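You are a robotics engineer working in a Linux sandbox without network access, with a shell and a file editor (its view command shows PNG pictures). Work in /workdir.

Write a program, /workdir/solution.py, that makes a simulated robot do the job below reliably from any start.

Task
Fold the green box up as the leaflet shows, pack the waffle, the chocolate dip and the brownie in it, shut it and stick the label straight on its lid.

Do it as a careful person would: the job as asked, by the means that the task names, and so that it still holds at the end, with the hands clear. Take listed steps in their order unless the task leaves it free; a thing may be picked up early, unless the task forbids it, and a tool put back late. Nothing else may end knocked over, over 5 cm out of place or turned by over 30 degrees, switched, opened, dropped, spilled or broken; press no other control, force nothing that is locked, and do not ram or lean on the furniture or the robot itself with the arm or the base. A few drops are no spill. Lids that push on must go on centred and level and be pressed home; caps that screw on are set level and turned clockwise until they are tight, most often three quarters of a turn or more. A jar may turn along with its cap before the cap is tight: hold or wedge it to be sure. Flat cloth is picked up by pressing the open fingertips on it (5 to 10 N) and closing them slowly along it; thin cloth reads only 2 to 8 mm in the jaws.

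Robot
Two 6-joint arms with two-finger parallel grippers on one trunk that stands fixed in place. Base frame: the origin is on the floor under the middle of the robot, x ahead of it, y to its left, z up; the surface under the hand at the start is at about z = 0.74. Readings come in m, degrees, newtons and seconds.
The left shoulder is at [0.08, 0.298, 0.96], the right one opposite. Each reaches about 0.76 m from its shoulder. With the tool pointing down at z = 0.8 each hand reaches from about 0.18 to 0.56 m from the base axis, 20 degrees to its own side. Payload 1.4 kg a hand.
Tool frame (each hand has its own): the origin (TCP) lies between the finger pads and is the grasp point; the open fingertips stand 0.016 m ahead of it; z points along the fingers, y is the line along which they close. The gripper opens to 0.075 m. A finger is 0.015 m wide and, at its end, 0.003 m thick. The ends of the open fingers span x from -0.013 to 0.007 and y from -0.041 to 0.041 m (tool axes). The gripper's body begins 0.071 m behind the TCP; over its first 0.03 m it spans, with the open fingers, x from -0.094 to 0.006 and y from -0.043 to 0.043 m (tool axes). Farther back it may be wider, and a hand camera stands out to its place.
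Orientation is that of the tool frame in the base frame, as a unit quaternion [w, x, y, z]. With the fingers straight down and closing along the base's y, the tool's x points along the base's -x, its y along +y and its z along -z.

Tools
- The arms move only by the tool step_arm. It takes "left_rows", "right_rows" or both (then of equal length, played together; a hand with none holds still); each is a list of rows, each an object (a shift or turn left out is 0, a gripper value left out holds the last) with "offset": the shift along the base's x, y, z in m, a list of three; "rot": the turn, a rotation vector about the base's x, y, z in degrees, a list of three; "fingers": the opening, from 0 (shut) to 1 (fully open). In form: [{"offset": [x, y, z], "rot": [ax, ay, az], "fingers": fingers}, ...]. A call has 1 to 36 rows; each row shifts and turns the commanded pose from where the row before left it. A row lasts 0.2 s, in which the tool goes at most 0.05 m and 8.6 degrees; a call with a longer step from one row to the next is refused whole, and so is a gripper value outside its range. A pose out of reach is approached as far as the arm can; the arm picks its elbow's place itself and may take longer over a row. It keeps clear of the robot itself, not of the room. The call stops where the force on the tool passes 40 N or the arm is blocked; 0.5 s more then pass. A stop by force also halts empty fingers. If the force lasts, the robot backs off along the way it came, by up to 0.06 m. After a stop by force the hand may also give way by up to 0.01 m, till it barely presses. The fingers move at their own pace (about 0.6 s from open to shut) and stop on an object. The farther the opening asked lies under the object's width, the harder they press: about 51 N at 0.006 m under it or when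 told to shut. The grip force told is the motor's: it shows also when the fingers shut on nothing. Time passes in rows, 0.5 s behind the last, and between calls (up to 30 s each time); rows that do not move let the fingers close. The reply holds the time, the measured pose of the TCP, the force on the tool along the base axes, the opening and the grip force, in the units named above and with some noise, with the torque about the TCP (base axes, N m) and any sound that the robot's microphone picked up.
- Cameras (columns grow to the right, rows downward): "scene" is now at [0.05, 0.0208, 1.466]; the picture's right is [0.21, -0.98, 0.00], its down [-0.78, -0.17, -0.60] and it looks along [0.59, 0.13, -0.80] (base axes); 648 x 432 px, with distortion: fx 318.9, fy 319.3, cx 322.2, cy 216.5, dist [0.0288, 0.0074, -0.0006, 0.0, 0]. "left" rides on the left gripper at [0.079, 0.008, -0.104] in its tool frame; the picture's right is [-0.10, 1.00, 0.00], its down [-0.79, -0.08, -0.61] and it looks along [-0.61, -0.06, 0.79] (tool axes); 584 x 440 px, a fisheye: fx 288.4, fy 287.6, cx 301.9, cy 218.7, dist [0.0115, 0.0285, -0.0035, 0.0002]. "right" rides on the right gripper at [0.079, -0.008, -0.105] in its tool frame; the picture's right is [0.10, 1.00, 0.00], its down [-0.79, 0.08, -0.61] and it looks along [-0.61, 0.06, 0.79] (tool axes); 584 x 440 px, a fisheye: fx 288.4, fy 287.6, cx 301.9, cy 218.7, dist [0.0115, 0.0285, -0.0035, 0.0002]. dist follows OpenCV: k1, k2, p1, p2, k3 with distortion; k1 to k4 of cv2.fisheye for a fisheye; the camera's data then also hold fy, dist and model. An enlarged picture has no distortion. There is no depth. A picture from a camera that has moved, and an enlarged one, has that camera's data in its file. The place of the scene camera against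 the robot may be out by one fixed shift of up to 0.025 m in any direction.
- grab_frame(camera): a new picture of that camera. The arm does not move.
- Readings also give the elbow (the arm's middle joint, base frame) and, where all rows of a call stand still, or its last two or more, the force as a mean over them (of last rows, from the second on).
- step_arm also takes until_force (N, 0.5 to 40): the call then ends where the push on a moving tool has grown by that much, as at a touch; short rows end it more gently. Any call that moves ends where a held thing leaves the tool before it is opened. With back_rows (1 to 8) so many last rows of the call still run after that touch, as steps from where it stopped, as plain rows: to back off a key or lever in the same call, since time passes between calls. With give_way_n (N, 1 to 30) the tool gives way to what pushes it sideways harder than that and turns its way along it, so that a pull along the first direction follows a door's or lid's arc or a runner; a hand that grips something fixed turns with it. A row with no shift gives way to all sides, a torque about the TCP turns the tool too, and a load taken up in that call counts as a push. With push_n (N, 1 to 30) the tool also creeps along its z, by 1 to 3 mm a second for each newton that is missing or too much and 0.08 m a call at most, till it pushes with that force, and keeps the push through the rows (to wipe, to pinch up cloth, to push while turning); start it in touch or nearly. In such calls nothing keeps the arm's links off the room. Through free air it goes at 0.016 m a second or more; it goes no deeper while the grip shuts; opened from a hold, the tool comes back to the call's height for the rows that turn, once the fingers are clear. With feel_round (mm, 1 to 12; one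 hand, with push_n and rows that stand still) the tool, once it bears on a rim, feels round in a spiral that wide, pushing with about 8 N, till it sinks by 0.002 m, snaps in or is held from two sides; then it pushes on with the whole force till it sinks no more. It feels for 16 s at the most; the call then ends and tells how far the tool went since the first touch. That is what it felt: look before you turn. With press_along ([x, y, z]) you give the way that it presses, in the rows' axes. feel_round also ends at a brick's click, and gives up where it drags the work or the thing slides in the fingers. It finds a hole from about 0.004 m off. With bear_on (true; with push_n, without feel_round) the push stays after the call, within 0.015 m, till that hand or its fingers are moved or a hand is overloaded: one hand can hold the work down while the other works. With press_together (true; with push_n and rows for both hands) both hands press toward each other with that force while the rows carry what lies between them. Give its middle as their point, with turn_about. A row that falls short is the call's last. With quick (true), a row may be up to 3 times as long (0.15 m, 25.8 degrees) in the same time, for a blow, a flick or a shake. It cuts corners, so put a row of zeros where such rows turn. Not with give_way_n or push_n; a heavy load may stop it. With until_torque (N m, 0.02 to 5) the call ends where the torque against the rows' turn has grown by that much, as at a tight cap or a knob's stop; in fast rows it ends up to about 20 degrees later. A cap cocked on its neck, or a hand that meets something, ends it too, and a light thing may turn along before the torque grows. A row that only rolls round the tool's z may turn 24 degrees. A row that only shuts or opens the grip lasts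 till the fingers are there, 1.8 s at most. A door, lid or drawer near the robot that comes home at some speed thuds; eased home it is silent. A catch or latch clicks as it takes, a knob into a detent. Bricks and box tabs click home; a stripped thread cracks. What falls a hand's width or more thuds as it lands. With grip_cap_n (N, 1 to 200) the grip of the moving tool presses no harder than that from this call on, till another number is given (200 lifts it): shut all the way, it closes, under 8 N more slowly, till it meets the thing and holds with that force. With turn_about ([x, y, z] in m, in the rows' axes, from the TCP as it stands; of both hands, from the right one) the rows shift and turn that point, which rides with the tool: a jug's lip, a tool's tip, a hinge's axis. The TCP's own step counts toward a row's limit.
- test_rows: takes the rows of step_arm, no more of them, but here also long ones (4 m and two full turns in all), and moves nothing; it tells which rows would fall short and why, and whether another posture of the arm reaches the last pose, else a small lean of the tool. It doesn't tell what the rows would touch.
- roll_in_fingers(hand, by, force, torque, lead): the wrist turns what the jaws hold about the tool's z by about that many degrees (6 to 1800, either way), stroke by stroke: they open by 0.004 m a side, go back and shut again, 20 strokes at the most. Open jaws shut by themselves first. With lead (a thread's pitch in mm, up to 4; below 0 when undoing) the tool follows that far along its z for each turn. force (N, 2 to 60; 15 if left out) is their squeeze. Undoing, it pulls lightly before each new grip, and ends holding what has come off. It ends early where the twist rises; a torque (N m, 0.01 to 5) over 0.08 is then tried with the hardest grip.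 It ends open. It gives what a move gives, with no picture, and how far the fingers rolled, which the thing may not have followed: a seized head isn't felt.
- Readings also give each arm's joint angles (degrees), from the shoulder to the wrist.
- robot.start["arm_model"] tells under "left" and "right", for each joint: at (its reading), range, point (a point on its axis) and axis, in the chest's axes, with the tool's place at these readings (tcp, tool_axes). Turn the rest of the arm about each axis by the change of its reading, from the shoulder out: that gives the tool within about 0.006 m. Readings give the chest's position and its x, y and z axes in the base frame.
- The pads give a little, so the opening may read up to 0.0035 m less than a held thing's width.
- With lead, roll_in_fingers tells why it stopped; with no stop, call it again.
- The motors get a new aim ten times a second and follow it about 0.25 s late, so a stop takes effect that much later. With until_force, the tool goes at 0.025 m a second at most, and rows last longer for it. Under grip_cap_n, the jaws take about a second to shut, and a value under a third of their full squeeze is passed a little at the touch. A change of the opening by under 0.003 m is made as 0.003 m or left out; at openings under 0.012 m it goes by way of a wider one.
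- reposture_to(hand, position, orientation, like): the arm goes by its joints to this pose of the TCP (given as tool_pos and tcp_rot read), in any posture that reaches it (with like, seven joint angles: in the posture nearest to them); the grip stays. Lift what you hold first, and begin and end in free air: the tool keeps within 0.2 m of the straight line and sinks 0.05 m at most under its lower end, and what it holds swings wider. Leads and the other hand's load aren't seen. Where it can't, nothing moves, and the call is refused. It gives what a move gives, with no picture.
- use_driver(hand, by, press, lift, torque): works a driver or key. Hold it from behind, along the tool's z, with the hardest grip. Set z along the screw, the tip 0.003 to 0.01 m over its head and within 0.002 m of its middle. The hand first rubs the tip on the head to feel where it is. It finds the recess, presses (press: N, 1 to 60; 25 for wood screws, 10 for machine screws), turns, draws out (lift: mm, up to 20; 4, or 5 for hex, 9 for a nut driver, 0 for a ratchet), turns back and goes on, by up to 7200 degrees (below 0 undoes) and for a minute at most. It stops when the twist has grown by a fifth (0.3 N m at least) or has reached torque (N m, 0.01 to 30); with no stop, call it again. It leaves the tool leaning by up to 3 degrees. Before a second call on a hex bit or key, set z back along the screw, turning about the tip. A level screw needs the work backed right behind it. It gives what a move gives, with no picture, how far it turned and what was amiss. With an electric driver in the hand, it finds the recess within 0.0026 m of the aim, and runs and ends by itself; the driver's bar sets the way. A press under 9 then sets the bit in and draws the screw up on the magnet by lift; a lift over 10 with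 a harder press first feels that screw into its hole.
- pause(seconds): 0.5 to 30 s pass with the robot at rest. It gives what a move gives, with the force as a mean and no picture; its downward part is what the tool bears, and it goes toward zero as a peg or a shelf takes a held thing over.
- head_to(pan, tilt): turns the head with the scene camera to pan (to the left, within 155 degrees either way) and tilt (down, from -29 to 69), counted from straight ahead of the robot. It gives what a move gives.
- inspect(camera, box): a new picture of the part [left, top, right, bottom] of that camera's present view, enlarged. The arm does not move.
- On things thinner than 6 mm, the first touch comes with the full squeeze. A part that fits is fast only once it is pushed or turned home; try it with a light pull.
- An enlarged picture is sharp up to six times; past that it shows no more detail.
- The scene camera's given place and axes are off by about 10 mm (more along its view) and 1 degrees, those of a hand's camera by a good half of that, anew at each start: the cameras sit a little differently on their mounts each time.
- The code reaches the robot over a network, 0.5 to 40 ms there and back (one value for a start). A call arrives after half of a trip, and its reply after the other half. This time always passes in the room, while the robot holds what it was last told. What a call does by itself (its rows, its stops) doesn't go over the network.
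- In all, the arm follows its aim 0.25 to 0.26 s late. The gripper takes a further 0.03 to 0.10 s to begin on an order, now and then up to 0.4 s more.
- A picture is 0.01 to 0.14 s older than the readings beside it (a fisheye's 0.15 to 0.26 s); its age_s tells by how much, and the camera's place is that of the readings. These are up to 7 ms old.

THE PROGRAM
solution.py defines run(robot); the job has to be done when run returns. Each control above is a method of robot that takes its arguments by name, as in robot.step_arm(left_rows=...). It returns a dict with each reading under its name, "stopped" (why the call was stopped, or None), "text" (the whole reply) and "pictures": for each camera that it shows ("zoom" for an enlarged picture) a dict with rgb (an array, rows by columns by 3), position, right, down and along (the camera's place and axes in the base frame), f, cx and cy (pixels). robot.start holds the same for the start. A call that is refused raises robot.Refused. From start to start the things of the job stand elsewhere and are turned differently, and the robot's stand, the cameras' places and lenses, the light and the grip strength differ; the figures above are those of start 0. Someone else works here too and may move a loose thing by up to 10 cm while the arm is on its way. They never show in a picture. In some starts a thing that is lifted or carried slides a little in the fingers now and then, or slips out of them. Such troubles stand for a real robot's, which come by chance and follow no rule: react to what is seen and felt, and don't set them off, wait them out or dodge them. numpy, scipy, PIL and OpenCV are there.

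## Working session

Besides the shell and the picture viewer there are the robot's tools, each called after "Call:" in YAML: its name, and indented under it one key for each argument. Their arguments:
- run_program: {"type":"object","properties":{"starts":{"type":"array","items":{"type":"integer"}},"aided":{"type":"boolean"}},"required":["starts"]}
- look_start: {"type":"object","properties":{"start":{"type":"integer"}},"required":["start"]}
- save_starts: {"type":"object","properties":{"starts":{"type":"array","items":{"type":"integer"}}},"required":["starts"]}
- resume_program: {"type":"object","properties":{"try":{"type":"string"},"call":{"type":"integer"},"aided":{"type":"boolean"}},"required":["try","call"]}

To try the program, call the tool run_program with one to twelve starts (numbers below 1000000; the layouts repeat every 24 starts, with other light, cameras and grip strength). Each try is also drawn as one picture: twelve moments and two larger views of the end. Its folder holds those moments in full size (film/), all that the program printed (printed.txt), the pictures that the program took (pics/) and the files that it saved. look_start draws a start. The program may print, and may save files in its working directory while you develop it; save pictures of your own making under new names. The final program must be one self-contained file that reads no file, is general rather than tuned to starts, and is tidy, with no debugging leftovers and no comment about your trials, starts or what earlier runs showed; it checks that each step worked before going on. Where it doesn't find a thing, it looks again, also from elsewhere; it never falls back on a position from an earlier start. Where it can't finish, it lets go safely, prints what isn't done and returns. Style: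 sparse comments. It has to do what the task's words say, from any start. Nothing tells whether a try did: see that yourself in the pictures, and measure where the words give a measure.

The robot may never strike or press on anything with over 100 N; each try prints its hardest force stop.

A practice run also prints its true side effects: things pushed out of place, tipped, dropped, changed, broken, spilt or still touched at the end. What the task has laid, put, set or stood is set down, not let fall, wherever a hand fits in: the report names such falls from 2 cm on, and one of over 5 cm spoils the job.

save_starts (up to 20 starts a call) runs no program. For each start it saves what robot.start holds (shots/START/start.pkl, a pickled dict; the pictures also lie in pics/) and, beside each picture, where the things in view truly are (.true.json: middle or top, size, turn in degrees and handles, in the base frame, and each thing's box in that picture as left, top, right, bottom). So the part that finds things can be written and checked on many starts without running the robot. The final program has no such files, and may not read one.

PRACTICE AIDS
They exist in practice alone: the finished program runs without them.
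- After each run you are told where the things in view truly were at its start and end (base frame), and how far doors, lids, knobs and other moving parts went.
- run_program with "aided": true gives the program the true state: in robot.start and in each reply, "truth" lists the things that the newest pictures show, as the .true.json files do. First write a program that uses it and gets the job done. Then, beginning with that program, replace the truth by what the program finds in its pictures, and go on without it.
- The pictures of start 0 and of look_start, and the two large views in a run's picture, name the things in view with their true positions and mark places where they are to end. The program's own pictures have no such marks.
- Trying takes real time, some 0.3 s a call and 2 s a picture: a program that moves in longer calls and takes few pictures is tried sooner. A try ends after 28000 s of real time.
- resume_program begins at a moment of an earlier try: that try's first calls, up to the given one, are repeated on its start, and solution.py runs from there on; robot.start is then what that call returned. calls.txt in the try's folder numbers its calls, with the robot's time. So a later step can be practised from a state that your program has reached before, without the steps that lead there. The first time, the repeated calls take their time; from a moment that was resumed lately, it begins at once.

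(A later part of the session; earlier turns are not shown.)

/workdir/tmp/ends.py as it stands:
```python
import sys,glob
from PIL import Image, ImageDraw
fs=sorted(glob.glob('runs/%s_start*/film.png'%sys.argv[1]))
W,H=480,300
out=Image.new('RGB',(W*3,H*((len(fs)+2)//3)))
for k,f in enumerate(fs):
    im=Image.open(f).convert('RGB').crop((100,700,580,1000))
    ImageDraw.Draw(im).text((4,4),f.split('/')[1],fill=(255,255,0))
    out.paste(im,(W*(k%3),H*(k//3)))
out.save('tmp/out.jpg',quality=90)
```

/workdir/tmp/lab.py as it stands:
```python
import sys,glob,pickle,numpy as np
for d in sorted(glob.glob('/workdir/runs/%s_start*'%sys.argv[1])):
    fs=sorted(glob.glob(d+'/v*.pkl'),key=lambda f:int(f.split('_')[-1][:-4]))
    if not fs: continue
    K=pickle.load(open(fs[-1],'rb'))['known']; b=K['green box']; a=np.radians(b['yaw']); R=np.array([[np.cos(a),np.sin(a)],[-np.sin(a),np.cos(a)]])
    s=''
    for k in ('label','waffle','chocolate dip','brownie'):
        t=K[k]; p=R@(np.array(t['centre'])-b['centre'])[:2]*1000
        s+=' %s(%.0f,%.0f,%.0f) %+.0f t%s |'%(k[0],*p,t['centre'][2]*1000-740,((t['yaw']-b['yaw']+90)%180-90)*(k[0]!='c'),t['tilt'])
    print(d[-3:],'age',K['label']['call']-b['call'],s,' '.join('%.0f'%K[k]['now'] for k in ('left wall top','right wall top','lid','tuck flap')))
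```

Call:
run_program:
  starts: [201,202,203,204,205,206,207,208,209,210,211,212]
  aided: true

```text
start 201: the program ran to its end; ended at 1265 s after 802 calls; force stops 0; side effects: none; picture: runs/098_start201/film.png
truly, at the start (base frame, m): green box middle [0.397, -0.025, 0.741], turned -87.0 degrees; waffle middle [0.607, 0.253, 0.749], turned -78.0 degrees; green box inside top [0.401, -0.025, 0.743], turned -87.0 degrees; chocolate dip middle [0.5, 0.401, 0.748], turned 154.0 degrees; brownie middle [0.375, 0.326, 0.748], turned -4.0 degrees; label middle [0.546, -0.444, 0.815], turned -97.0 degrees; green box front wall middle [0.301, -0.031, 0.741], turned to 0.0 degrees (shut 90.0, open 0.0); green box right front ear middle [0.31, -0.158, 0.741], turned to -0.0 degrees (shut 90.0, open 0.0); green box right outer wall middle [0.405, -0.163, 0.741], turned to 0.0 degrees (shut 90.0, open 0.0); green box right wall top middle [0.407, -0.2, 0.741], turned to 0.0 degrees (shut 90.0, open 0.0); green box left front ear middle [0.295, 0.096, 0.741], turned to -0.0 degrees (shut 90.0, open 0.0); green box right inner wall middle [0.409, -0.237, 0.741], turned to 0.0 degrees (shut 90.0, open 0.0); green box back wall middle [0.492, -0.02, 0.741], turned to -0.0 degrees (shut 90.0, open 0.0); green box right back ear middle [0.498, -0.147, 0.741], turned to 0.0 degrees (shut 90.0, open 0.0); green box left outer wall middle [0.389, 0.112, 0.741], turned to 0.0 degrees (shut 90.0, open 0.0); green box left wall top middle [0.386, 0.149, 0.741], turned to 0.0 degrees (shut 90.0, open 0.0)
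truly, at the end (base frame, m): brownie middle [0.411, 0.055, 0.751], turned -89.0 degrees; label middle [0.433, 0.001, 0.809], turned -90.0 degrees; label feeder middle [0.583, -0.449, 0.777], turned -97.0 degrees; green box left wall top middle [0.43, 0.119, 0.81], turned to 88.4 degrees (shut 90.0, open 0.0); green box left outer wall middle [0.43, 0.122, 0.776], turned to 89.6 degrees (shut 90.0, open 0.0)
truly, parts that move: green box front wall turns from 90 (shut) to 0 (open) degrees: 0 at the start, 0 to 162.1 on the way, 89.2 at the end; green box right front ear turns from 90 (shut) to 0 (open) degrees: -0 at the start, -78.9 to 172 on the way, 89.5 at the end; green box right outer wall turns from 90 (shut) to 0 (open) degrees: 0 at the start, 0 to 91 on the way, 89.6 at the end; green box right wall top turns from 90 (shut) to 0 (open) degrees: 0 at the start, 0 to 95.9 on the way, 88.6 at the end; green box left front ear turns from 90 (shut) to 0 (open) degrees: -0 at the start, -78.9 to 172 on the way, 89.5 at the end; green box right inner wall turns from 90 (shut) to 0 (open) degrees: 0 at the start, 0 to 112.9 on the way, 90.8 at the end; green box back wall turns from 90 (shut) to 0 (open) degrees: -0 at the start, -0 to 92.2 on the way, 91.1 at the end; green box right back ear turns from 90 (shut) to 0 (open) degrees: 0 at the start, 0 to 172 on the way, 89.6 at the end

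start 202: the program ran to its end; ended at 1189 s after 765 calls; force stops 0; side effects: none; picture: runs/098_start202/film.png
truly, at the start (base frame, m): green box middle [0.471, 0.067, 0.741], turned -149.0 degrees; waffle middle [0.503, 0.398, 0.749], turned -54.0 degrees; green box inside top [0.473, 0.064, 0.743], turned -149.0 degrees; chocolate dip middle [0.256, 0.273, 0.748], turned -82.0 degrees; brownie middle [0.369, 0.347, 0.748], turned -104.0 degrees; label middle [0.292, -0.34, 0.815], turned -125.0 degrees; green box right inner wall middle [0.29, -0.042, 0.741], turned to 0.0 degrees (shut 90.0, open 0.0); green box right wall top middle [0.321, -0.023, 0.741], turned to 0.0 degrees (shut 90.0, open 0.0); green box right outer wall middle [0.353, -0.004, 0.741], turned to 0.0 degrees (shut 90.0, open 0.0); green box right front ear middle [0.314, 0.082, 0.741], turned to -0.0 degrees (shut 90.0, open 0.0); green box right back ear middle [0.411, -0.079, 0.741], turned to 0.0 degrees (shut 90.0, open 0.0); green box front wall middle [0.422, 0.149, 0.741], turned to 0.0 degrees (shut 90.0, open 0.0); green box right lid wing middle [0.469, -0.156, 0.741], turned to 0.0 degrees (shut 90.0, open 0.0); green box back wall middle [0.521, -0.015, 0.741], turned to -0.0 degrees (shut 90.0, open 0.0); green box left front ear middle [0.532, 0.214, 0.741], turned to -0.0 degrees (shut 90.0, open 0.0); green box lid middle [0.569, -0.095, 0.741], turned to -0.0 degrees (shut 90.0, open 0.0)
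truly, at the end (base frame, m): brownie middle [0.409, 0.061, 0.751], turned -89.0 degrees; label middle [0.43, -0.001, 0.809], turned -90.0 degrees; label feeder middle [0.323, -0.362, 0.777], turned -125.0 degrees; green box left wall top middle [0.428, 0.126, 0.81], turned to 89.3 degrees (shut 90.0, open 0.0); green box left outer wall middle [0.427, 0.13, 0.776], turned to 89.6 degrees (shut 90.0, open 0.0); green box left inner wall middle [0.428, 0.123, 0.776], turned to 90.1 degrees (shut 90.0, open 0.0); green box left lid wing middle [0.428, 0.119, 0.782], turned to 89.1 degrees (shut 90.0, open 0.0)
truly, parts that move: green box right inner wall turns from 90 (shut) to 0 (open) degrees: 0 at the start, 0 to 110.4 on the way, 88.4 at the end; green box right wall top turns from 90 (shut) to 0 (open) degrees: 0 at the start, -0.2 to 98.9 on the way, 91 at the end; green box right outer wall turns from 90 (shut) to 0 (open) degrees: 0 at the start, -0.1 to 90.7 on the way, 89.6 at the end; green box right front ear turns from 90 (shut) to 0 (open) degrees: -0 at the start, -78.9 to 172 on the way, 89.5 at the end; green box right back ear turns from 90 (shut) to 0 (open) degrees: 0 at the start, 0 to 172 on the way, 89.6 at the end; green box front wall turns from 90 (shut) to 0 (open) degrees: 0 at the start, -0.1 to 162 on the way, 89.3 at the end; green box right lid wing turns from 90 (shut) to 0 (open) degrees: 0 at the start, -1.5 to 168.9 on the way, 89.1 at the end; green box back wall turns from 90 (shut) to 0 (open) degrees: -0 at the start, -0 to 92.2 on the way, 91.1 at the end

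start 203: the program ran to its end; ended at 1206 s after 762 calls; force stops 0; side effects: none; picture: runs/098_start203/film.png
truly, at the start (base frame, m): green box middle [0.448, -0.016, 0.741], turned -63.0 degrees; waffle middle [0.581, 0.381, 0.749], turned -44.0 degrees; green box inside top [0.452, -0.014, 0.743], turned -63.0 degrees; chocolate dip middle [0.414, 0.352, 0.748], turned -133.0 degrees; brownie middle [0.294, 0.272, 0.748], turned -159.0 degrees; label middle [0.438, -0.421, 0.815], turned -57.0 degrees; label feeder middle [0.47, -0.4, 0.777], turned -57.0 degrees; green box left inner wall middle [0.353, 0.173, 0.741], turned to 0.0 degrees (shut 90.0, open 0.0); green box left wall top middle [0.37, 0.141, 0.741], turned to 0.0 degrees (shut 90.0, open 0.0); green box left front ear middle [0.307, 0.056, 0.741], turned to -0.0 degrees (shut 90.0, open 0.0); green box left outer wall middle [0.387, 0.107, 0.741], turned to 0.0 degrees (shut 90.0, open 0.0); green box left back ear middle [0.475, 0.14, 0.741], turned to 0.0 degrees (shut 90.0, open 0.0); green box front wall middle [0.363, -0.058, 0.741], turned to 0.0 degrees (shut 90.0, open 0.0); green box right front ear middle [0.421, -0.172, 0.741], turned to -0.0 degrees (shut 90.0, open 0.0); green box right inner wall middle [0.543, -0.205, 0.741], turned to 0.0 degrees (shut 90.0, open 0.0); green box left lid wing middle [0.565, 0.174, 0.741], turned to 0.0 degrees (shut 90.0, open 0.0)
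truly, at the end (base frame, m): brownie middle [0.445, 0.048, 0.751], turned -85.0 degrees; label middle [0.472, -0.006, 0.809], turned -86.0 degrees; label feeder middle [0.47, -0.4, 0.777], turned -57.0 degrees; green box left wall top middle [0.459, 0.117, 0.81], turned to 87.3 degrees (shut 90.0, open 0.0)
truly, parts that move: green box left inner wall turns from 90 (shut) to 0 (open) degrees: 0 at the start, 0 to 110.1 on the way, 92.1 at the end; green box left wall top turns from 90 (shut) to 0 (open) degrees: 0 at the start, -0.2 to 99.2 on the way, 87.3 at the end; green box left front ear turns from 90 (shut) to 0 (open) degrees: -0 at the start, -78.9 to 172 on the way, 89.5 at the end; green box left outer wall turns from 90 (shut) to 0 (open) degrees: 0 at the start, -0.8 to 90.5 on the way, 89.6 at the end; green box left back ear turns from 90 (shut) to 0 (open) degrees: 0 at the start, 0 to 172 on the way, 89.5 at the end; green box front wall turns from 90 (shut) to 0 (open) degrees: 0 at the start, 0 to 162.1 on the way, 89.4 at the end; green box right front ear turns from 90 (shut) to 0 (open) degrees: -0 at the start, -78.9 to 172 on the way, 89.5 at the end; green box right inner wall turns from 90 (shut) to 0 (open) degrees: 0 at the start, 0 to 110.9 on the way, 91.6 at the end

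start 204: the program ran to its end; ended at 1360 s after 871 calls; force stops 1, the hardest at 40 N; side effects: none; picture: runs/098_start204/film.png
truly, at the start (base frame, m): green box middle [0.416, -0.099, 0.741], turned -109.0 degrees; waffle middle [0.456, 0.343, 0.749], turned 160.0 degrees; green box inside top [0.419, -0.101, 0.743], turned -109.0 degrees; chocolate dip middle [0.369, 0.178, 0.748], turned 71.0 degrees; brownie middle [0.471, 0.228, 0.748], turned -139.0 degrees; label middle [0.6, -0.385, 0.815], turned -108.0 degrees; green box left front ear middle [0.367, 0.052, 0.741], turned to -0.0 degrees (shut 90.0, open 0.0); green box left inner wall middle [0.484, 0.101, 0.741], turned to 0.0 degrees (shut 90.0, open 0.0); green box left wall top middle [0.472, 0.066, 0.741], turned to 0.0 degrees (shut 90.0, open 0.0); green box left outer wall middle [0.46, 0.031, 0.741], turned to 0.0 degrees (shut 90.0, open 0.0); green box right inner wall middle [0.348, -0.3, 0.741], turned to 0.0 degrees (shut 90.0, open 0.0); green box front wall middle [0.325, -0.069, 0.741], turned to 0.0 degrees (shut 90.0, open 0.0); green box left back ear middle [0.546, -0.009, 0.741], turned to 0.0 degrees (shut 90.0, open 0.0); green box right wall top middle [0.36, -0.265, 0.741], turned to 0.0 degrees (shut 90.0, open 0.0); green box right outer wall middle [0.372, -0.229, 0.741], turned to 0.0 degrees (shut 90.0, open 0.0); green box right back ear middle [0.464, -0.25, 0.741], turned to 0.0 degrees (shut 90.0, open 0.0)
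truly, at the end (base frame, m): chocolate dip middle [0.413, -0.019, 0.751], turned 45.0 degrees; brownie middle [0.42, 0.059, 0.751], turned -93.0 degrees; label middle [0.435, 0.011, 0.809], turned -93.0 degrees; green box left wall top middle [0.442, 0.125, 0.809], turned to 92.4 degrees (shut 90.0, open 0.0)
truly, parts that move: green box left front ear turns from 90 (shut) to 0 (open) degrees: -0 at the start, -78.9 to 172 on the way, 89.5 at the end; green box left inner wall turns from 90 (shut) to 0 (open) degrees: 0 at the start, 0 to 108 on the way, 87 at the end; green box left wall top turns from 90 (shut) to 0 (open) degrees: 0 at the start, -0.2 to 99.2 on the way, 92.4 at the end; green box left outer wall turns from 90 (shut) to 0 (open) degrees: 0 at the start, -0.2 to 90.5 on the way, 89.6 at the end; green box right inner wall turns from 90 (shut) to 0 (open) degrees: 0 at the start, 0 to 111.6 on the way, 88.8 at the end; green box front wall turns from 90 (shut) to 0 (open) degrees: 0 at the start, 0 to 161.9 on the way, 89.2 at the end; green box left back ear turns from 90 (shut) to 0 (open) degrees: 0 at the start, 0 to 172 on the way, 89.6 at the end; green box right wall top turns from 90 (shut) to 0 (open) degrees: 0 at the start, 0 to 93.2 on the way, 90.6 at the end

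start 205: the program ran to its end; ended at 1409 s after 903 calls; force stops 0; side effects: none; picture: runs/098_start205/film.png
truly, at the start (base frame, m): green box middle [0.551, 0.025, 0.741], turned 59.0 degrees; waffle middle [0.537, 0.402, 0.749], turned -91.0 degrees; green box inside top [0.547, 0.027, 0.743], turned 59.0 degrees; chocolate dip middle [0.41, 0.321, 0.748], turned 25.0 degrees; brownie middle [0.736, 0.359, 0.748], turned -4.0 degrees; label middle [0.44, -0.296, 0.815], turned -92.0 degrees; label feeder middle [0.478, -0.297, 0.777], turned -92.0 degrees; green box left inner wall middle [0.441, -0.156, 0.741], turned to 0.0 degrees (shut 90.0, open 0.0); green box left wall top middle [0.46, -0.125, 0.741], turned to 0.0 degrees (shut 90.0, open 0.0); green box left front ear middle [0.565, -0.133, 0.741], turned to -0.0 degrees (shut 90.0, open 0.0); green box left outer wall middle [0.479, -0.093, 0.741], turned to 0.0 degrees (shut 90.0, open 0.0); green box right lid wing middle [0.449, 0.223, 0.741], turned to 0.0 degrees (shut 90.0, open 0.0)
truly, at the end (base frame, m): brownie middle [0.423, 0.05, 0.751], turned -89.0 degrees; label middle [0.444, 0.001, 0.809], turned -90.0 degrees; label feeder middle [0.478, -0.297, 0.777], turned -92.0 degrees; green box left wall top middle [0.442, 0.117, 0.81], turned to 88.1 degrees (shut 90.0, open 0.0)
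truly, parts that move: green box left inner wall turns from 90 (shut) to 0 (open) degrees: 0 at the start, 0 to 111 on the way, 91.3 at the end; green box left wall top turns from 90 (shut) to 0 (open) degrees: 0 at the start, 0 to 99.4 on the way, 88.1 at the end; green box left front ear turns from 90 (shut) to 0 (open) degrees: -0 at the start, -78.9 to 172 on the way, 89.5 at the end; green box left outer wall turns from 90 (shut) to 0 (open) degrees: 0 at the start, -0.1 to 90.5 on the way, 89.6 at the end; green box right lid wing turns from 90 (shut) to 0 (open) degrees: 0 at the start, 0 to 166.2 on the way, 91.1 at the end; green box tuck flap turns from 90 (shut) to 0 (open) degrees: -0 at the start, -0.7 to 131.3 on the way, 88.5 at the end; green box left back ear turns from 90 (shut) to 0 (open) degrees: 0 at the start, 0 to 172 on the way, 89.5 at the end; green box left lid wing turns from 90 (shut) to 0 (open) degrees: 0 at the start, -1.5 to 169.1 on the way, 93.6 at the end

start 206: the program ran to its end; ended at 1131 s after 717 calls; force stops 0; side effects: none; picture: runs/098_start206/film.png
truly, at the start (base frame, m): green box middle [0.504, -0.05, 0.741], turned 31.0 degrees; waffle middle [0.531, 0.29, 0.749], turned 174.0 degrees; green box inside top [0.502, -0.047, 0.743], turned 31.0 degrees; chocolate dip middle [0.48, 0.394, 0.748], turned -39.0 degrees; brownie middle [0.372, 0.419, 0.748], turned 159.0 degrees; label middle [0.413, -0.37, 0.815], turned -90.0 degrees; label feeder middle [0.451, -0.37, 0.777], turned -90.0 degrees; green box left inner wall middle [0.323, -0.159, 0.741], turned to 0.0 degrees (shut 90.0, open 0.0); green box left front ear middle [0.443, -0.197, 0.741], turned to -0.0 degrees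 (shut 90.0, open 0.0); green box left wall top middle [0.354, -0.14, 0.741], turned to 0.0 degrees (shut 90.0, open 0.0); green box left outer wall middle [0.386, -0.121, 0.741], turned to 0.0 degrees (shut 90.0, open 0.0)
truly, at the end (base frame, m): brownie middle [0.409, 0.068, 0.751], turned 90.0 degrees; label middle [0.43, 0.011, 0.809], turned -93.0 degrees; label feeder middle [0.451, -0.37, 0.777], turned -90.0 degrees; green box left wall top middle [0.429, 0.133, 0.81], turned to 85.6 degrees (shut 90.0, open 0.0); green box left outer wall middle [0.429, 0.136, 0.776], turned to 89.6 degrees (shut 90.0, open 0.0)
truly, parts that move: green box left inner wall turns from 90 (shut) to 0 (open) degrees: 0 at the start, 0 to 110.7 on the way, 93.8 at the end; green box left front ear turns from 90 (shut) to 0 (open) degrees: -0 at the start, -78.9 to 172 on the way, 89.5 at the end; green box left wall top turns from 90 (shut) to 0 (open) degrees: 0 at the start, -0.3 to 99.1 on the way, 85.6 at the end; green box left outer wall turns from 90 (shut) to 0 (open) degrees: 0 at the start, -0.2 to 90.5 on the way, 89.6 at the end; green box tuck flap turns from 90 (shut) to 0 (open) degrees: -0 at the start, -0 to 140.7 on the way, 88.5 at the end; green box left back ear turns from 90 (shut) to 0 (open) degrees: 0 at the start, 0 to 172 on the way, 89.6 at the end; green box back wall turns from 90 (shut) to 0 (open) degrees: -0 at the start, -0 to 92.2 on the way, 91.1 at the end; green box left lid wing turns from 90 (shut) to 0 (open) degrees: 0 at the start, -1.2 to 171.3 on the way, 89.1 at the end

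start 207: the program ran to its end; ended at 1250 s after 777 calls; force stops 0; side effects: none; picture: runs/098_start207/film.png
truly, at the start (base frame, m): green box middle [0.461, -0.039, 0.741], turned -118.0 degrees; waffle middle [0.745, 0.226, 0.749], turned 78.0 degrees; green box inside top [0.465, -0.041, 0.743], turned -118.0 degrees; chocolate dip middle [0.415, 0.287, 0.748], turned -85.0 degrees; brownie middle [0.294, 0.381, 0.748], turned 167.0 degrees; label middle [0.388, -0.398, 0.815], turned -96.0 degrees; green box right front ear middle [0.319, -0.107, 0.741], turned to -0.0 degrees (shut 90.0, open 0.0); green box right outer wall middle [0.397, -0.16, 0.741], turned to 0.0 degrees (shut 90.0, open 0.0); green box right wall top middle [0.38, -0.193, 0.741], turned to 0.0 degrees (shut 90.0, open 0.0); green box left front ear middle [0.438, 0.118, 0.741], turned to -0.0 degrees (shut 90.0, open 0.0); green box right inner wall middle [0.363, -0.226, 0.741], turned to 0.0 degrees (shut 90.0, open 0.0); green box front wall middle [0.377, 0.006, 0.741], turned to 0.0 degrees (shut 90.0, open 0.0); green box right back ear middle [0.485, -0.195, 0.741], turned to 0.0 degrees (shut 90.0, open 0.0); green box left outer wall middle [0.526, 0.083, 0.741], turned to 0.0 degrees (shut 90.0, open 0.0); green box left wall top middle [0.543, 0.116, 0.741], turned to 0.0 degrees (shut 90.0, open 0.0); green box left inner wall middle [0.56, 0.148, 0.741], turned to 0.0 degrees (shut 90.0, open 0.0)
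truly, at the end (base frame, m): brownie middle [0.42, 0.05, 0.751], turned 89.0 degrees; label middle [0.444, -0.008, 0.809], turned -94.0 degrees; label feeder middle [0.425, -0.402, 0.777], turned -96.0 degrees; green box left wall top middle [0.441, 0.112, 0.81], turned to 90.1 degrees (shut 90.0, open 0.0)
truly, parts that move: green box right front ear turns from 90 (shut) to 0 (open) degrees: -0 at the start, -78.9 to 172 on the way, 89.5 at the end; green box right outer wall turns from 90 (shut) to 0 (open) degrees: 0 at the start, 0 to 90.5 on the way, 89.6 at the end; green box right wall top turns from 90 (shut) to 0 (open) degrees: 0 at the start, 0 to 99 on the way, 89.5 at the end; green box left front ear turns from 90 (shut) to 0 (open) degrees: -0 at the start, -78.9 to 172 on the way, 89.5 at the end; green box right inner wall turns from 90 (shut) to 0 (open) degrees: 0 at the start, 0 to 109.1 on the way, 89.9 at the end; green box front wall turns from 90 (shut) to 0 (open) degrees: 0 at the start, 0 to 162.1 on the way, 89.2 at the end; green box right back ear turns from 90 (shut) to 0 (open) degrees: 0 at the start, 0 to 172 on the way, 89.6 at the end; green box left outer wall turns from 90 (shut) to 0 (open) degrees: 0 at the start, -0.1 to 90.5 on the way, 89.6 at the end

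start 208: the program ran to its end; ended at 1198 s after 768 calls; force stops 0; side effects: none; picture: runs/098_start208/film.png
truly, at the start (base frame, m): green box middle [0.481, 0.034, 0.741], turned -150.0 degrees; waffle middle [0.568, 0.347, 0.749], turned -28.0 degrees; green box inside top [0.483, 0.03, 0.743], turned -150.0 degrees; chocolate dip middle [0.375, 0.432, 0.748], turned 8.0 degrees; brownie middle [0.316, 0.316, 0.748], turned 173.0 degrees; label middle [0.313, -0.264, 0.815], turned -103.0 degrees; green box right inner wall middle [0.299, -0.073, 0.741], turned to 0.0 degrees (shut 90.0, open 0.0); green box right wall top middle [0.33, -0.055, 0.741], turned to 0.0 degrees (shut 90.0, open 0.0); green box right outer wall middle [0.363, -0.036, 0.741], turned to 0.0 degrees (shut 90.0, open 0.0); green box right front ear middle [0.324, 0.05, 0.741], turned to -0.0 degrees (shut 90.0, open 0.0); green box right back ear middle [0.419, -0.112, 0.741], turned to 0.0 degrees (shut 90.0, open 0.0); green box front wall middle [0.433, 0.116, 0.741], turned to 0.0 degrees (shut 90.0, open 0.0); label feeder middle [0.35, -0.273, 0.777], turned -103.0 degrees; green box right lid wing middle [0.476, -0.19, 0.741], turned to 0.0 degrees (shut 90.0, open 0.0); green box back wall middle [0.53, -0.049, 0.741], turned to -0.0 degrees (shut 90.0, open 0.0); green box left front ear middle [0.543, 0.18, 0.741], turned to -0.0 degrees (shut 90.0, open 0.0)
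truly, at the end (base frame, m): brownie middle [0.422, 0.054, 0.751], turned 91.0 degrees; label middle [0.44, 0.001, 0.809], turned -90.0 degrees; label feeder middle [0.35, -0.273, 0.777], turned -103.0 degrees; green box left wall top middle [0.44, 0.118, 0.81], turned to 87.6 degrees (shut 90.0, open 0.0)
truly, parts that move: green box right inner wall turns from 90 (shut) to 0 (open) degrees: 0 at the start, 0 to 113 on the way, 90.3 at the end; green box right wall top turns from 90 (shut) to 0 (open) degrees: 0 at the start, -0.2 to 99 on the way, 89.1 at the end; green box right outer wall turns from 90 (shut) to 0 (open) degrees: 0 at the start, -0.1 to 90.6 on the way, 89.6 at the end; green box right front ear turns from 90 (shut) to 0 (open) degrees: -0 at the start, -78.9 to 172 on the way, 89.5 at the end; green box right back ear turns from 90 (shut) to 0 (open) degrees: 0 at the start, 0 to 172 on the way, 89.6 at the end; green box front wall turns from 90 (shut) to 0 (open) degrees: 0 at the start, -0.1 to 162.1 on the way, 89.2 at the end; green box right lid wing turns from 90 (shut) to 0 (open) degrees: 0 at the start, -1.5 to 169.2 on the way, 89.1 at the end; green box back wall turns from 90 (shut) to 0 (open) degrees: -0 at the start, -0 to 92.2 on the way, 91.1 at the end

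start 209: the program ran to its end; ended at 1367 s after 858 calls; force stops 1, the hardest at 40 N; side effects: none; picture: runs/098_start209/film.png
truly, at the start (base frame, m): green box middle [0.479, -0.018, 0.741], turned -134.0 degrees; waffle middle [0.573, 0.286, 0.749], turned 78.0 degrees; green box inside top [0.482, -0.02, 0.743], turned -134.0 degrees; chocolate dip middle [0.322, 0.403, 0.748], turned 96.0 degrees; brownie middle [0.45, 0.238, 0.748], turned 65.0 degrees; label middle [0.484, -0.41, 0.815], turned -121.0 degrees; green box right front ear middle [0.323, -0.044, 0.741], turned to -0.0 degrees (shut 90.0, open 0.0); green box right wall top middle [0.358, -0.143, 0.741], turned to 0.0 degrees (shut 90.0, open 0.0); green box right outer wall middle [0.384, -0.116, 0.741], turned to 0.0 degrees (shut 90.0, open 0.0); green box right inner wall middle [0.332, -0.17, 0.741], turned to 0.0 degrees (shut 90.0, open 0.0); green box right back ear middle [0.459, -0.175, 0.741], turned to 0.0 degrees (shut 90.0, open 0.0); green box front wall middle [0.411, 0.049, 0.741], turned to 0.0 degrees (shut 90.0, open 0.0); green box back wall middle [0.548, -0.084, 0.741], turned to -0.0 degrees (shut 90.0, open 0.0); green box right lid wing middle [0.534, -0.234, 0.741], turned to 0.0 degrees (shut 90.0, open 0.0); green box left front ear middle [0.5, 0.14, 0.741], turned to -0.0 degrees (shut 90.0, open 0.0); green box lid middle [0.616, -0.149, 0.741], turned to -0.0 degrees (shut 90.0, open 0.0)
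truly, at the end (base frame, m): brownie middle [0.43, 0.048, 0.751], turned 89.0 degrees; label middle [0.446, -0.002, 0.809], turned -90.0 degrees; label feeder middle [0.517, -0.43, 0.777], turned -121.0 degrees
truly, parts that move: green box right front ear turns from 90 (shut) to 0 (open) degrees: -0 at the start, -78.9 to 172 on the way, 89.5 at the end; green box right wall top turns from 90 (shut) to 0 (open) degrees: 0 at the start, 0 to 99.1 on the way, 89 at the end; green box right outer wall turns from 90 (shut) to 0 (open) degrees: 0 at the start, 0 to 90.7 on the way, 89.6 at the end; green box right inner wall turns from 90 (shut) to 0 (open) degrees: 0 at the start, -0.1 to 111.3 on the way, 90.4 at the end; green box right back ear turns from 90 (shut) to 0 (open) degrees: 0 at the start, 0 to 172 on the way, 89.6 at the end; green box front wall turns from 90 (shut) to 0 (open) degrees: 0 at the start, 0 to 161.9 on the way, 89.2 at the end; green box back wall turns from 90 (shut) to 0 (open) degrees: -0 at the start, -0 to 91.1 on the way, 91.1 at the end; green box right lid wing turns from 90 (shut) to 0 (open) degrees: 0 at the start, -1.5 to 167.4 on the way, 89.1 at the end

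start 210: the program ran to its end; ended at 1799 s after 1105 calls; force stops 2, the hardest at 40 N; side effects: none; picture: runs/098_start210/film.png
truly, at the start (base frame, m): green box middle [0.403, 0.075, 0.741], turned -122.0 degrees; waffle middle [0.64, 0.273, 0.749], turned -68.0 degrees; green box inside top [0.407, 0.073, 0.743], turned -122.0 degrees; chocolate dip middle [0.495, 0.377, 0.748], turned 37.0 degrees; brownie middle [0.392, 0.342, 0.748], turned 45.0 degrees; label middle [0.479, -0.347, 0.815], turned -115.0 degrees; green box right wall top middle [0.31, -0.073, 0.741], turned to 0.0 degrees (shut 90.0, open 0.0); green box right outer wall middle [0.33, -0.042, 0.741], turned to 0.0 degrees (shut 90.0, open 0.0); green box right inner wall middle [0.291, -0.104, 0.741], turned to 0.0 degrees (shut 90.0, open 0.0); green box right front ear middle [0.256, 0.017, 0.741], turned to -0.0 degrees (shut 90.0, open 0.0); green box left front ear middle [0.391, 0.233, 0.741], turned to -0.0 degrees (shut 90.0, open 0.0); green box right back ear middle [0.415, -0.083, 0.741], turned to 0.0 degrees (shut 90.0, open 0.0); green box left wall top middle [0.496, 0.223, 0.741], turned to 0.0 degrees (shut 90.0, open 0.0); green box left inner wall middle [0.516, 0.254, 0.741], turned to 0.0 degrees (shut 90.0, open 0.0); green box left outer wall middle [0.477, 0.191, 0.741], turned to 0.0 degrees (shut 90.0, open 0.0); green box front wall middle [0.323, 0.126, 0.741], turned to 0.0 degrees (shut 90.0, open 0.0)
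truly, at the end (base frame, m): brownie middle [0.429, 0.051, 0.751], turned 88.0 degrees; label middle [0.443, -0.006, 0.809], turned -92.0 degrees; label feeder middle [0.513, -0.363, 0.777], turned -115.0 degrees; green box left wall top middle [0.45, 0.115, 0.81], turned to 89.8 degrees (shut 90.0, open 0.0)
truly, parts that move: green box right wall top turns from 90 (shut) to 0 (open) degrees: 0 at the start, -0.1 to 90.4 on the way, 88.8 at the end; green box right outer wall turns from 90 (shut) to 0 (open) degrees: 0 at the start, 0 to 90.9 on the way, 89.6 at the end; green box right inner wall turns from 90 (shut) to 0 (open) degrees: 0 at the start, 0 to 111.9 on the way, 90.6 at the end; green box right front ear turns from 90 (shut) to 0 (open) degrees: -0 at the start, -78.9 to 172 on the way, 89.5 at the end; green box left front ear turns from 90 (shut) to 0 (open) degrees: -0 at the start, -78.9 to 172 on the way, 89.5 at the end; green box right back ear turns from 90 (shut) to 0 (open) degrees: 0 at the start, 0 to 172 on the way, 89.6 at the end; green box left wall top turns from 90 (shut) to 0 (open) degrees: 0 at the start, 0 to 99.2 on the way, 89.8 at the end; green box left inner wall turns from 90 (shut) to 0 (open) degrees: 0 at the start, 0 to 107.8 on the way, 89.6 at the end

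start 211: the program ran to its end; ended at 1235 s after 779 calls; force stops 0; side effects: none; picture: runs/098_start211/film.png
truly, at the start (base frame, m): green box middle [0.455, -0.081, 0.741], turned -119.0 degrees; waffle middle [0.627, 0.272, 0.749], turned 133.0 degrees; green box inside top [0.458, -0.083, 0.743], turned -119.0 degrees; chocolate dip middle [0.495, 0.284, 0.748], turned 61.0 degrees; brownie middle [0.396, 0.412, 0.748], turned 42.0 degrees; label middle [0.522, -0.446, 0.815], turned -98.0 degrees; green box right inner wall middle [0.353, -0.266, 0.741], turned to 0.0 degrees (shut 90.0, open 0.0); green box right wall top middle [0.37, -0.234, 0.741], turned to 0.0 degrees (shut 90.0, open 0.0); label feeder middle [0.56, -0.452, 0.777], turned -98.0 degrees; green box right outer wall middle [0.389, -0.201, 0.741], turned to 0.0 degrees (shut 90.0, open 0.0); green box right back ear middle [0.476, -0.238, 0.741], turned to 0.0 degrees (shut 90.0, open 0.0); green box right front ear middle [0.311, -0.147, 0.741], turned to -0.0 degrees (shut 90.0, open 0.0); green box right lid wing middle [0.565, -0.276, 0.741], turned to 0.0 degrees (shut 90.0, open 0.0)
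truly, at the end (base frame, m): brownie middle [0.404, 0.053, 0.751], turned 91.0 degrees; label middle [0.427, -0.003, 0.809], turned -91.0 degrees; label feeder middle [0.56, -0.452, 0.777], turned -98.0 degrees; green box left wall top middle [0.423, 0.117, 0.809], turned to 90.9 degrees (shut 90.0, open 0.0)
truly, parts that move: green box right inner wall turns from 90 (shut) to 0 (open) degrees: 0 at the start, 0 to 112 on the way, 90.8 at the end; green box right wall top turns from 90 (shut) to 0 (open) degrees: 0 at the start, 0 to 90.6 on the way, 88.6 at the end; green box right outer wall turns from 90 (shut) to 0 (open) degrees: 0 at the start, 0 to 91.4 on the way, 89.6 at the end; green box right back ear turns from 90 (shut) to 0 (open) degrees: 0 at the start, 0 to 172 on the way, 89.6 at the end; green box right front ear turns from 90 (shut) to 0 (open) degrees: -0 at the start, -78.9 to 172 on the way, 89.5 at the end; green box right lid wing turns from 90 (shut) to 0 (open) degrees: 0 at the start, 0 to 168.9 on the way, 89.9 at the end; green box front wall turns from 90 (shut) to 0 (open) degrees: 0 at the start, 0 to 162.1 on the way, 89.2 at the end; green box left front ear turns from 90 (shut) to 0 (open) degrees: -0 at the start, -78.9 to 172 on the way, 89.5 at the end

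start 212: the program ran to its end; ended at 1226 s after 767 calls; force stops 0; side effects: none; picture: runs/098_start212/film.png
truly, at the start (base frame, m): green box middle [0.415, 0.036, 0.741], turned -92.0 degrees; waffle middle [0.603, 0.291, 0.749], turned -44.0 degrees; green box inside top [0.419, 0.036, 0.743], turned -92.0 degrees; chocolate dip middle [0.418, 0.469, 0.748], turned -27.0 degrees; brownie middle [0.407, 0.344, 0.748], turned 55.0 degrees; label middle [0.425, -0.359, 0.815], turned -114.0 degrees; green box right front ear middle [0.316, -0.088, 0.741], turned to -0.0 degrees (shut 90.0, open 0.0); green box front wall middle [0.319, 0.04, 0.741], turned to 0.0 degrees (shut 90.0, open 0.0); green box right outer wall middle [0.409, -0.101, 0.741], turned to 0.0 degrees (shut 90.0, open 0.0); green box right wall top middle [0.408, -0.139, 0.741], turned to 0.0 degrees (shut 90.0, open 0.0); green box right inner wall middle [0.407, -0.175, 0.741], turned to 0.0 degrees (shut 90.0, open 0.0); green box left front ear middle [0.325, 0.167, 0.741], turned to -0.0 degrees (shut 90.0, open 0.0); green box right back ear middle [0.504, -0.095, 0.741], turned to 0.0 degrees (shut 90.0, open 0.0); green box back wall middle [0.51, 0.033, 0.741], turned to -0.0 degrees (shut 90.0, open 0.0); green box left outer wall middle [0.42, 0.174, 0.741], turned to 0.0 degrees (shut 90.0, open 0.0); green box left wall top middle [0.421, 0.211, 0.741], turned to 0.0 degrees (shut 90.0, open 0.0)
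truly, at the end (base frame, m): brownie middle [0.397, 0.044, 0.751], turned 90.0 degrees; label middle [0.418, -0.016, 0.809], turned -91.0 degrees; label feeder middle [0.459, -0.375, 0.777], turned -114.0 degrees; green box left wall top middle [0.416, 0.111, 0.81], turned to 87.7 degrees (shut 90.0, open 0.0)
truly, parts that move: green box right front ear turns from 90 (shut) to 0 (open) degrees: -0 at the start, -78.9 to 172 on the way, 89.5 at the end; green box front wall turns from 90 (shut) to 0 (open) degrees: 0 at the start, 0 to 162.1 on the way, 89.2 at the end; green box right outer wall turns from 90 (shut) to 0 (open) degrees: 0 at the start, 0 to 91 on the way, 89.6 at the end; green box right wall top turns from 90 (shut) to 0 (open) degrees: 0 at the start, -0.3 to 97.5 on the way, 89 at the end; green box right inner wall turns from 90 (shut) to 0 (open) degrees: 0 at the start, -0.2 to 113.1 on the way, 90.4 at the end; green box left front ear turns from 90 (shut) to 0 (open) degrees: -0 at the start, -78.9 to 172 on the way, 89.5 at the end; green box right back ear turns from 90 (shut) to 0 (open) degrees: 0 at the start, 0 to 172 on the way, 89.6 at the end; green box back wall turns from 90 (shut) to 0 (open) degrees: -0 at the start, -0 to 92.2 on the way, 91.1 at the end
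```

```bash
cd /workdir && cp final_092.py solution.py; grep -E "TROUBLE|GAVE UP|Traceback|trying|STOPPED|DONE" runs/098_start*/log.txt | grep -v "left the tool" | grep -v "trying stopped" | cut -c10-130; python3 tmp/lab.py 098; python3 tmp/ends.py 098
```

```text
start201/log.txt:[94] trying the food has slipped out or met something
start201/log.txt:[801] DONE
start202/log.txt:[764] DONE
start203/log.txt:[761] DONE
start204/log.txt:[220] STOPPED stopped in row 6 (right hand): the force on the tool passed its limit at 40 N (the reading
start204/log.txt:[782] trying the label has stayed on the feeder
start204/log.txt:[870] DONE
start205/log.txt:[902] DONE
start206/log.txt:[716] DONE
start207/log.txt:[776] DONE
start208/log.txt:[767] DONE
start209/log.txt:[203] STOPPED stopped in row 6 (right hand): the force on the tool passed its limit at 40 N (the reading
start209/log.txt:[857] DONE
start210/log.txt:[118] STOPPED stopped in row 1 (left hand): the force on the tool passed its limit at 40 N (the readings
start210/log.txt:[235] STOPPED stopped in row 6 (right hand): the force on the tool passed its limit at 40 N (the reading
start210/log.txt:[667] trying the food has slipped out or met something
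start210/log.txt:[1104] DONE
start211/log.txt:[778] DONE
start212/log.txt:[766] DONE
201 age 0  l(18,1,69) -1 t3 | w(-10,31,12) +1 t0 | c(45,-20,13) +0 t4 | b(-36,-20,11) +0 t0 | 88 89 91 89
202 age 0  l(27,-0,69) -1 t2 | w(-0,32,12) +0 t0 | c(54,-19,13) +0 t4 | b(-35,-20,11) +0 t0 | 89 91 91 89
203 age 0  l(23,3,69) -1 t2 | w(6,11,12) -9 t0 | c(53,-53,11) -0 t0 | b(-33,-19,11) +0 t0 | 87 88 91 88
204 age 0  l(14,-3,69) -1 t2 | w(-11,32,12) +0 t0 | c(45,-23,11) -0 t0 | b(-33,-19,11) -1 t0 | 92 91 91 88
205 age 0  l(16,2,69) +0 t2 | w(-7,32,12) +1 t0 | c(46,-18,13) -0 t4 | b(-33,-19,11) +1 t0 | 88 90 91 89
206 age 0  l(21,2,69) -2 t2 | w(-7,31,12) +1 t0 | c(54,-19,13) +0 t4 | b(-36,-20,11) +1 t0 | 86 88 91 88
207 age 0  l(20,4,69) -3 t2 | w(-7,31,12) +0 t0 | c(44,-23,11) -0 t0 | b(-38,-21,11) +0 t0 | 90 90 91 89
208 age 0  l(17,-1,69) -1 t2 | w(-7,32,12) +0 t0 | c(44,-23,11) +0 t0 | b(-36,-18,11) +0 t0 | 88 89 91 88
209 age 0  l(16,-1,69) +2 t2 | w(-12,32,12) +1 t0 | c(48,-21,11) -0 t0 | b(-33,-19,11) +1 t0 | 90 89 91 88
210 age 0  l(21,-3,69) +0 t2 | w(-9,32,12) +0 t0 | c(43,-20,13) -0 t4 | b(-35,-19,11) +0 t0 | 90 89 91 89
211 age 0  l(20,2,70) -2 t3 | w(-12,31,12) +0 t0 | c(42,-24,11) -0 t0 | b(-36,-20,11) +0 t0 | 91 89 91 88
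212 age 0  l(27,2,69) +0 t2 | w(-9,32,12) +0 t0 | c(43,-20,13) +0 t4 | b(-33,-19,11) +0 t0 | 88 89 91 89
```

```bash
cd /workdir && ls && cat final.sh && wc -l src/*.py
```

```text
__pycache__
build.sh
exp
final.sh
final_092.py
last.sh
pics
runs
shots
solution.py
src
src_bak_050
src_bak_065
src_bak_070
src_bak_071
src_bak_073
src_bak_074
src_bak_078
src_bak_079
src_bak_080
src_bak_081
src_bak_082
src_bak_083
src_bak_084
src_bak_085
src_bak_086
src_bak_087
src_bak_088
src_bak_089
src_bak_091
src_bak_094
src_bak_097
start0
tmp
#!/bin/bash
# final.sh [out] : the program without any logging
cd /workdir; python3 - "${1:-solution.py}" <<'P'
import glob,re,sys
text='\n\n\n'.join(open(f).read().strip('\n') for f in sorted(glob.glob('src/*.py')))+'\n'
out=[l for l in text.split('\n') if not re.match(r'\s*(if [^:]*: )?(self\.trace\w*\(|self\.mark\(|note\()',l)]
text='\n'.join(out)
text=text.replace('except Trouble as trouble:\n            for arm in busy','except Trouble:\n            for arm in busy')
open(sys.argv[1],'w').write(text)
P
python3 -m py_compile ${1:-solution.py} && python3 tmp/chk.py ${1:-solution.py} x
   148 src/00_head.py
   180 src/10_model.py
   397 src/20_arm.py
   133 src/30_calib.py
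   193 src/35_see.py
   114 src/36_things.py
   195 src/50_job.py
   144 src/52_watch.py
    55 src/55_slide.py
   189 src/56_food.py
    84 src/57_layout.py
   368 src/60_fold.py
   171 src/70_lid.py
   153 src/75_label.py
   247 src/80_main.py
     2 src/90_run.py
  2773 total
Run 092 (FINAL stripped, unaided, 168-179): 11/12; 178 label not stuck (layout 10)
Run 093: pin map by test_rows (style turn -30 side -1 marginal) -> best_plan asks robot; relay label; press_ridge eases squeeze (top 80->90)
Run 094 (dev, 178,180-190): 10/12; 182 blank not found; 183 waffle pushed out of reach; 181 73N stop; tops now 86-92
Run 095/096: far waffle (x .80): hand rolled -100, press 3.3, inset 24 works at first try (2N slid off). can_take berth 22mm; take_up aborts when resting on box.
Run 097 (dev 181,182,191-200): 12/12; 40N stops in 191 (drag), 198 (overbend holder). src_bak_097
```

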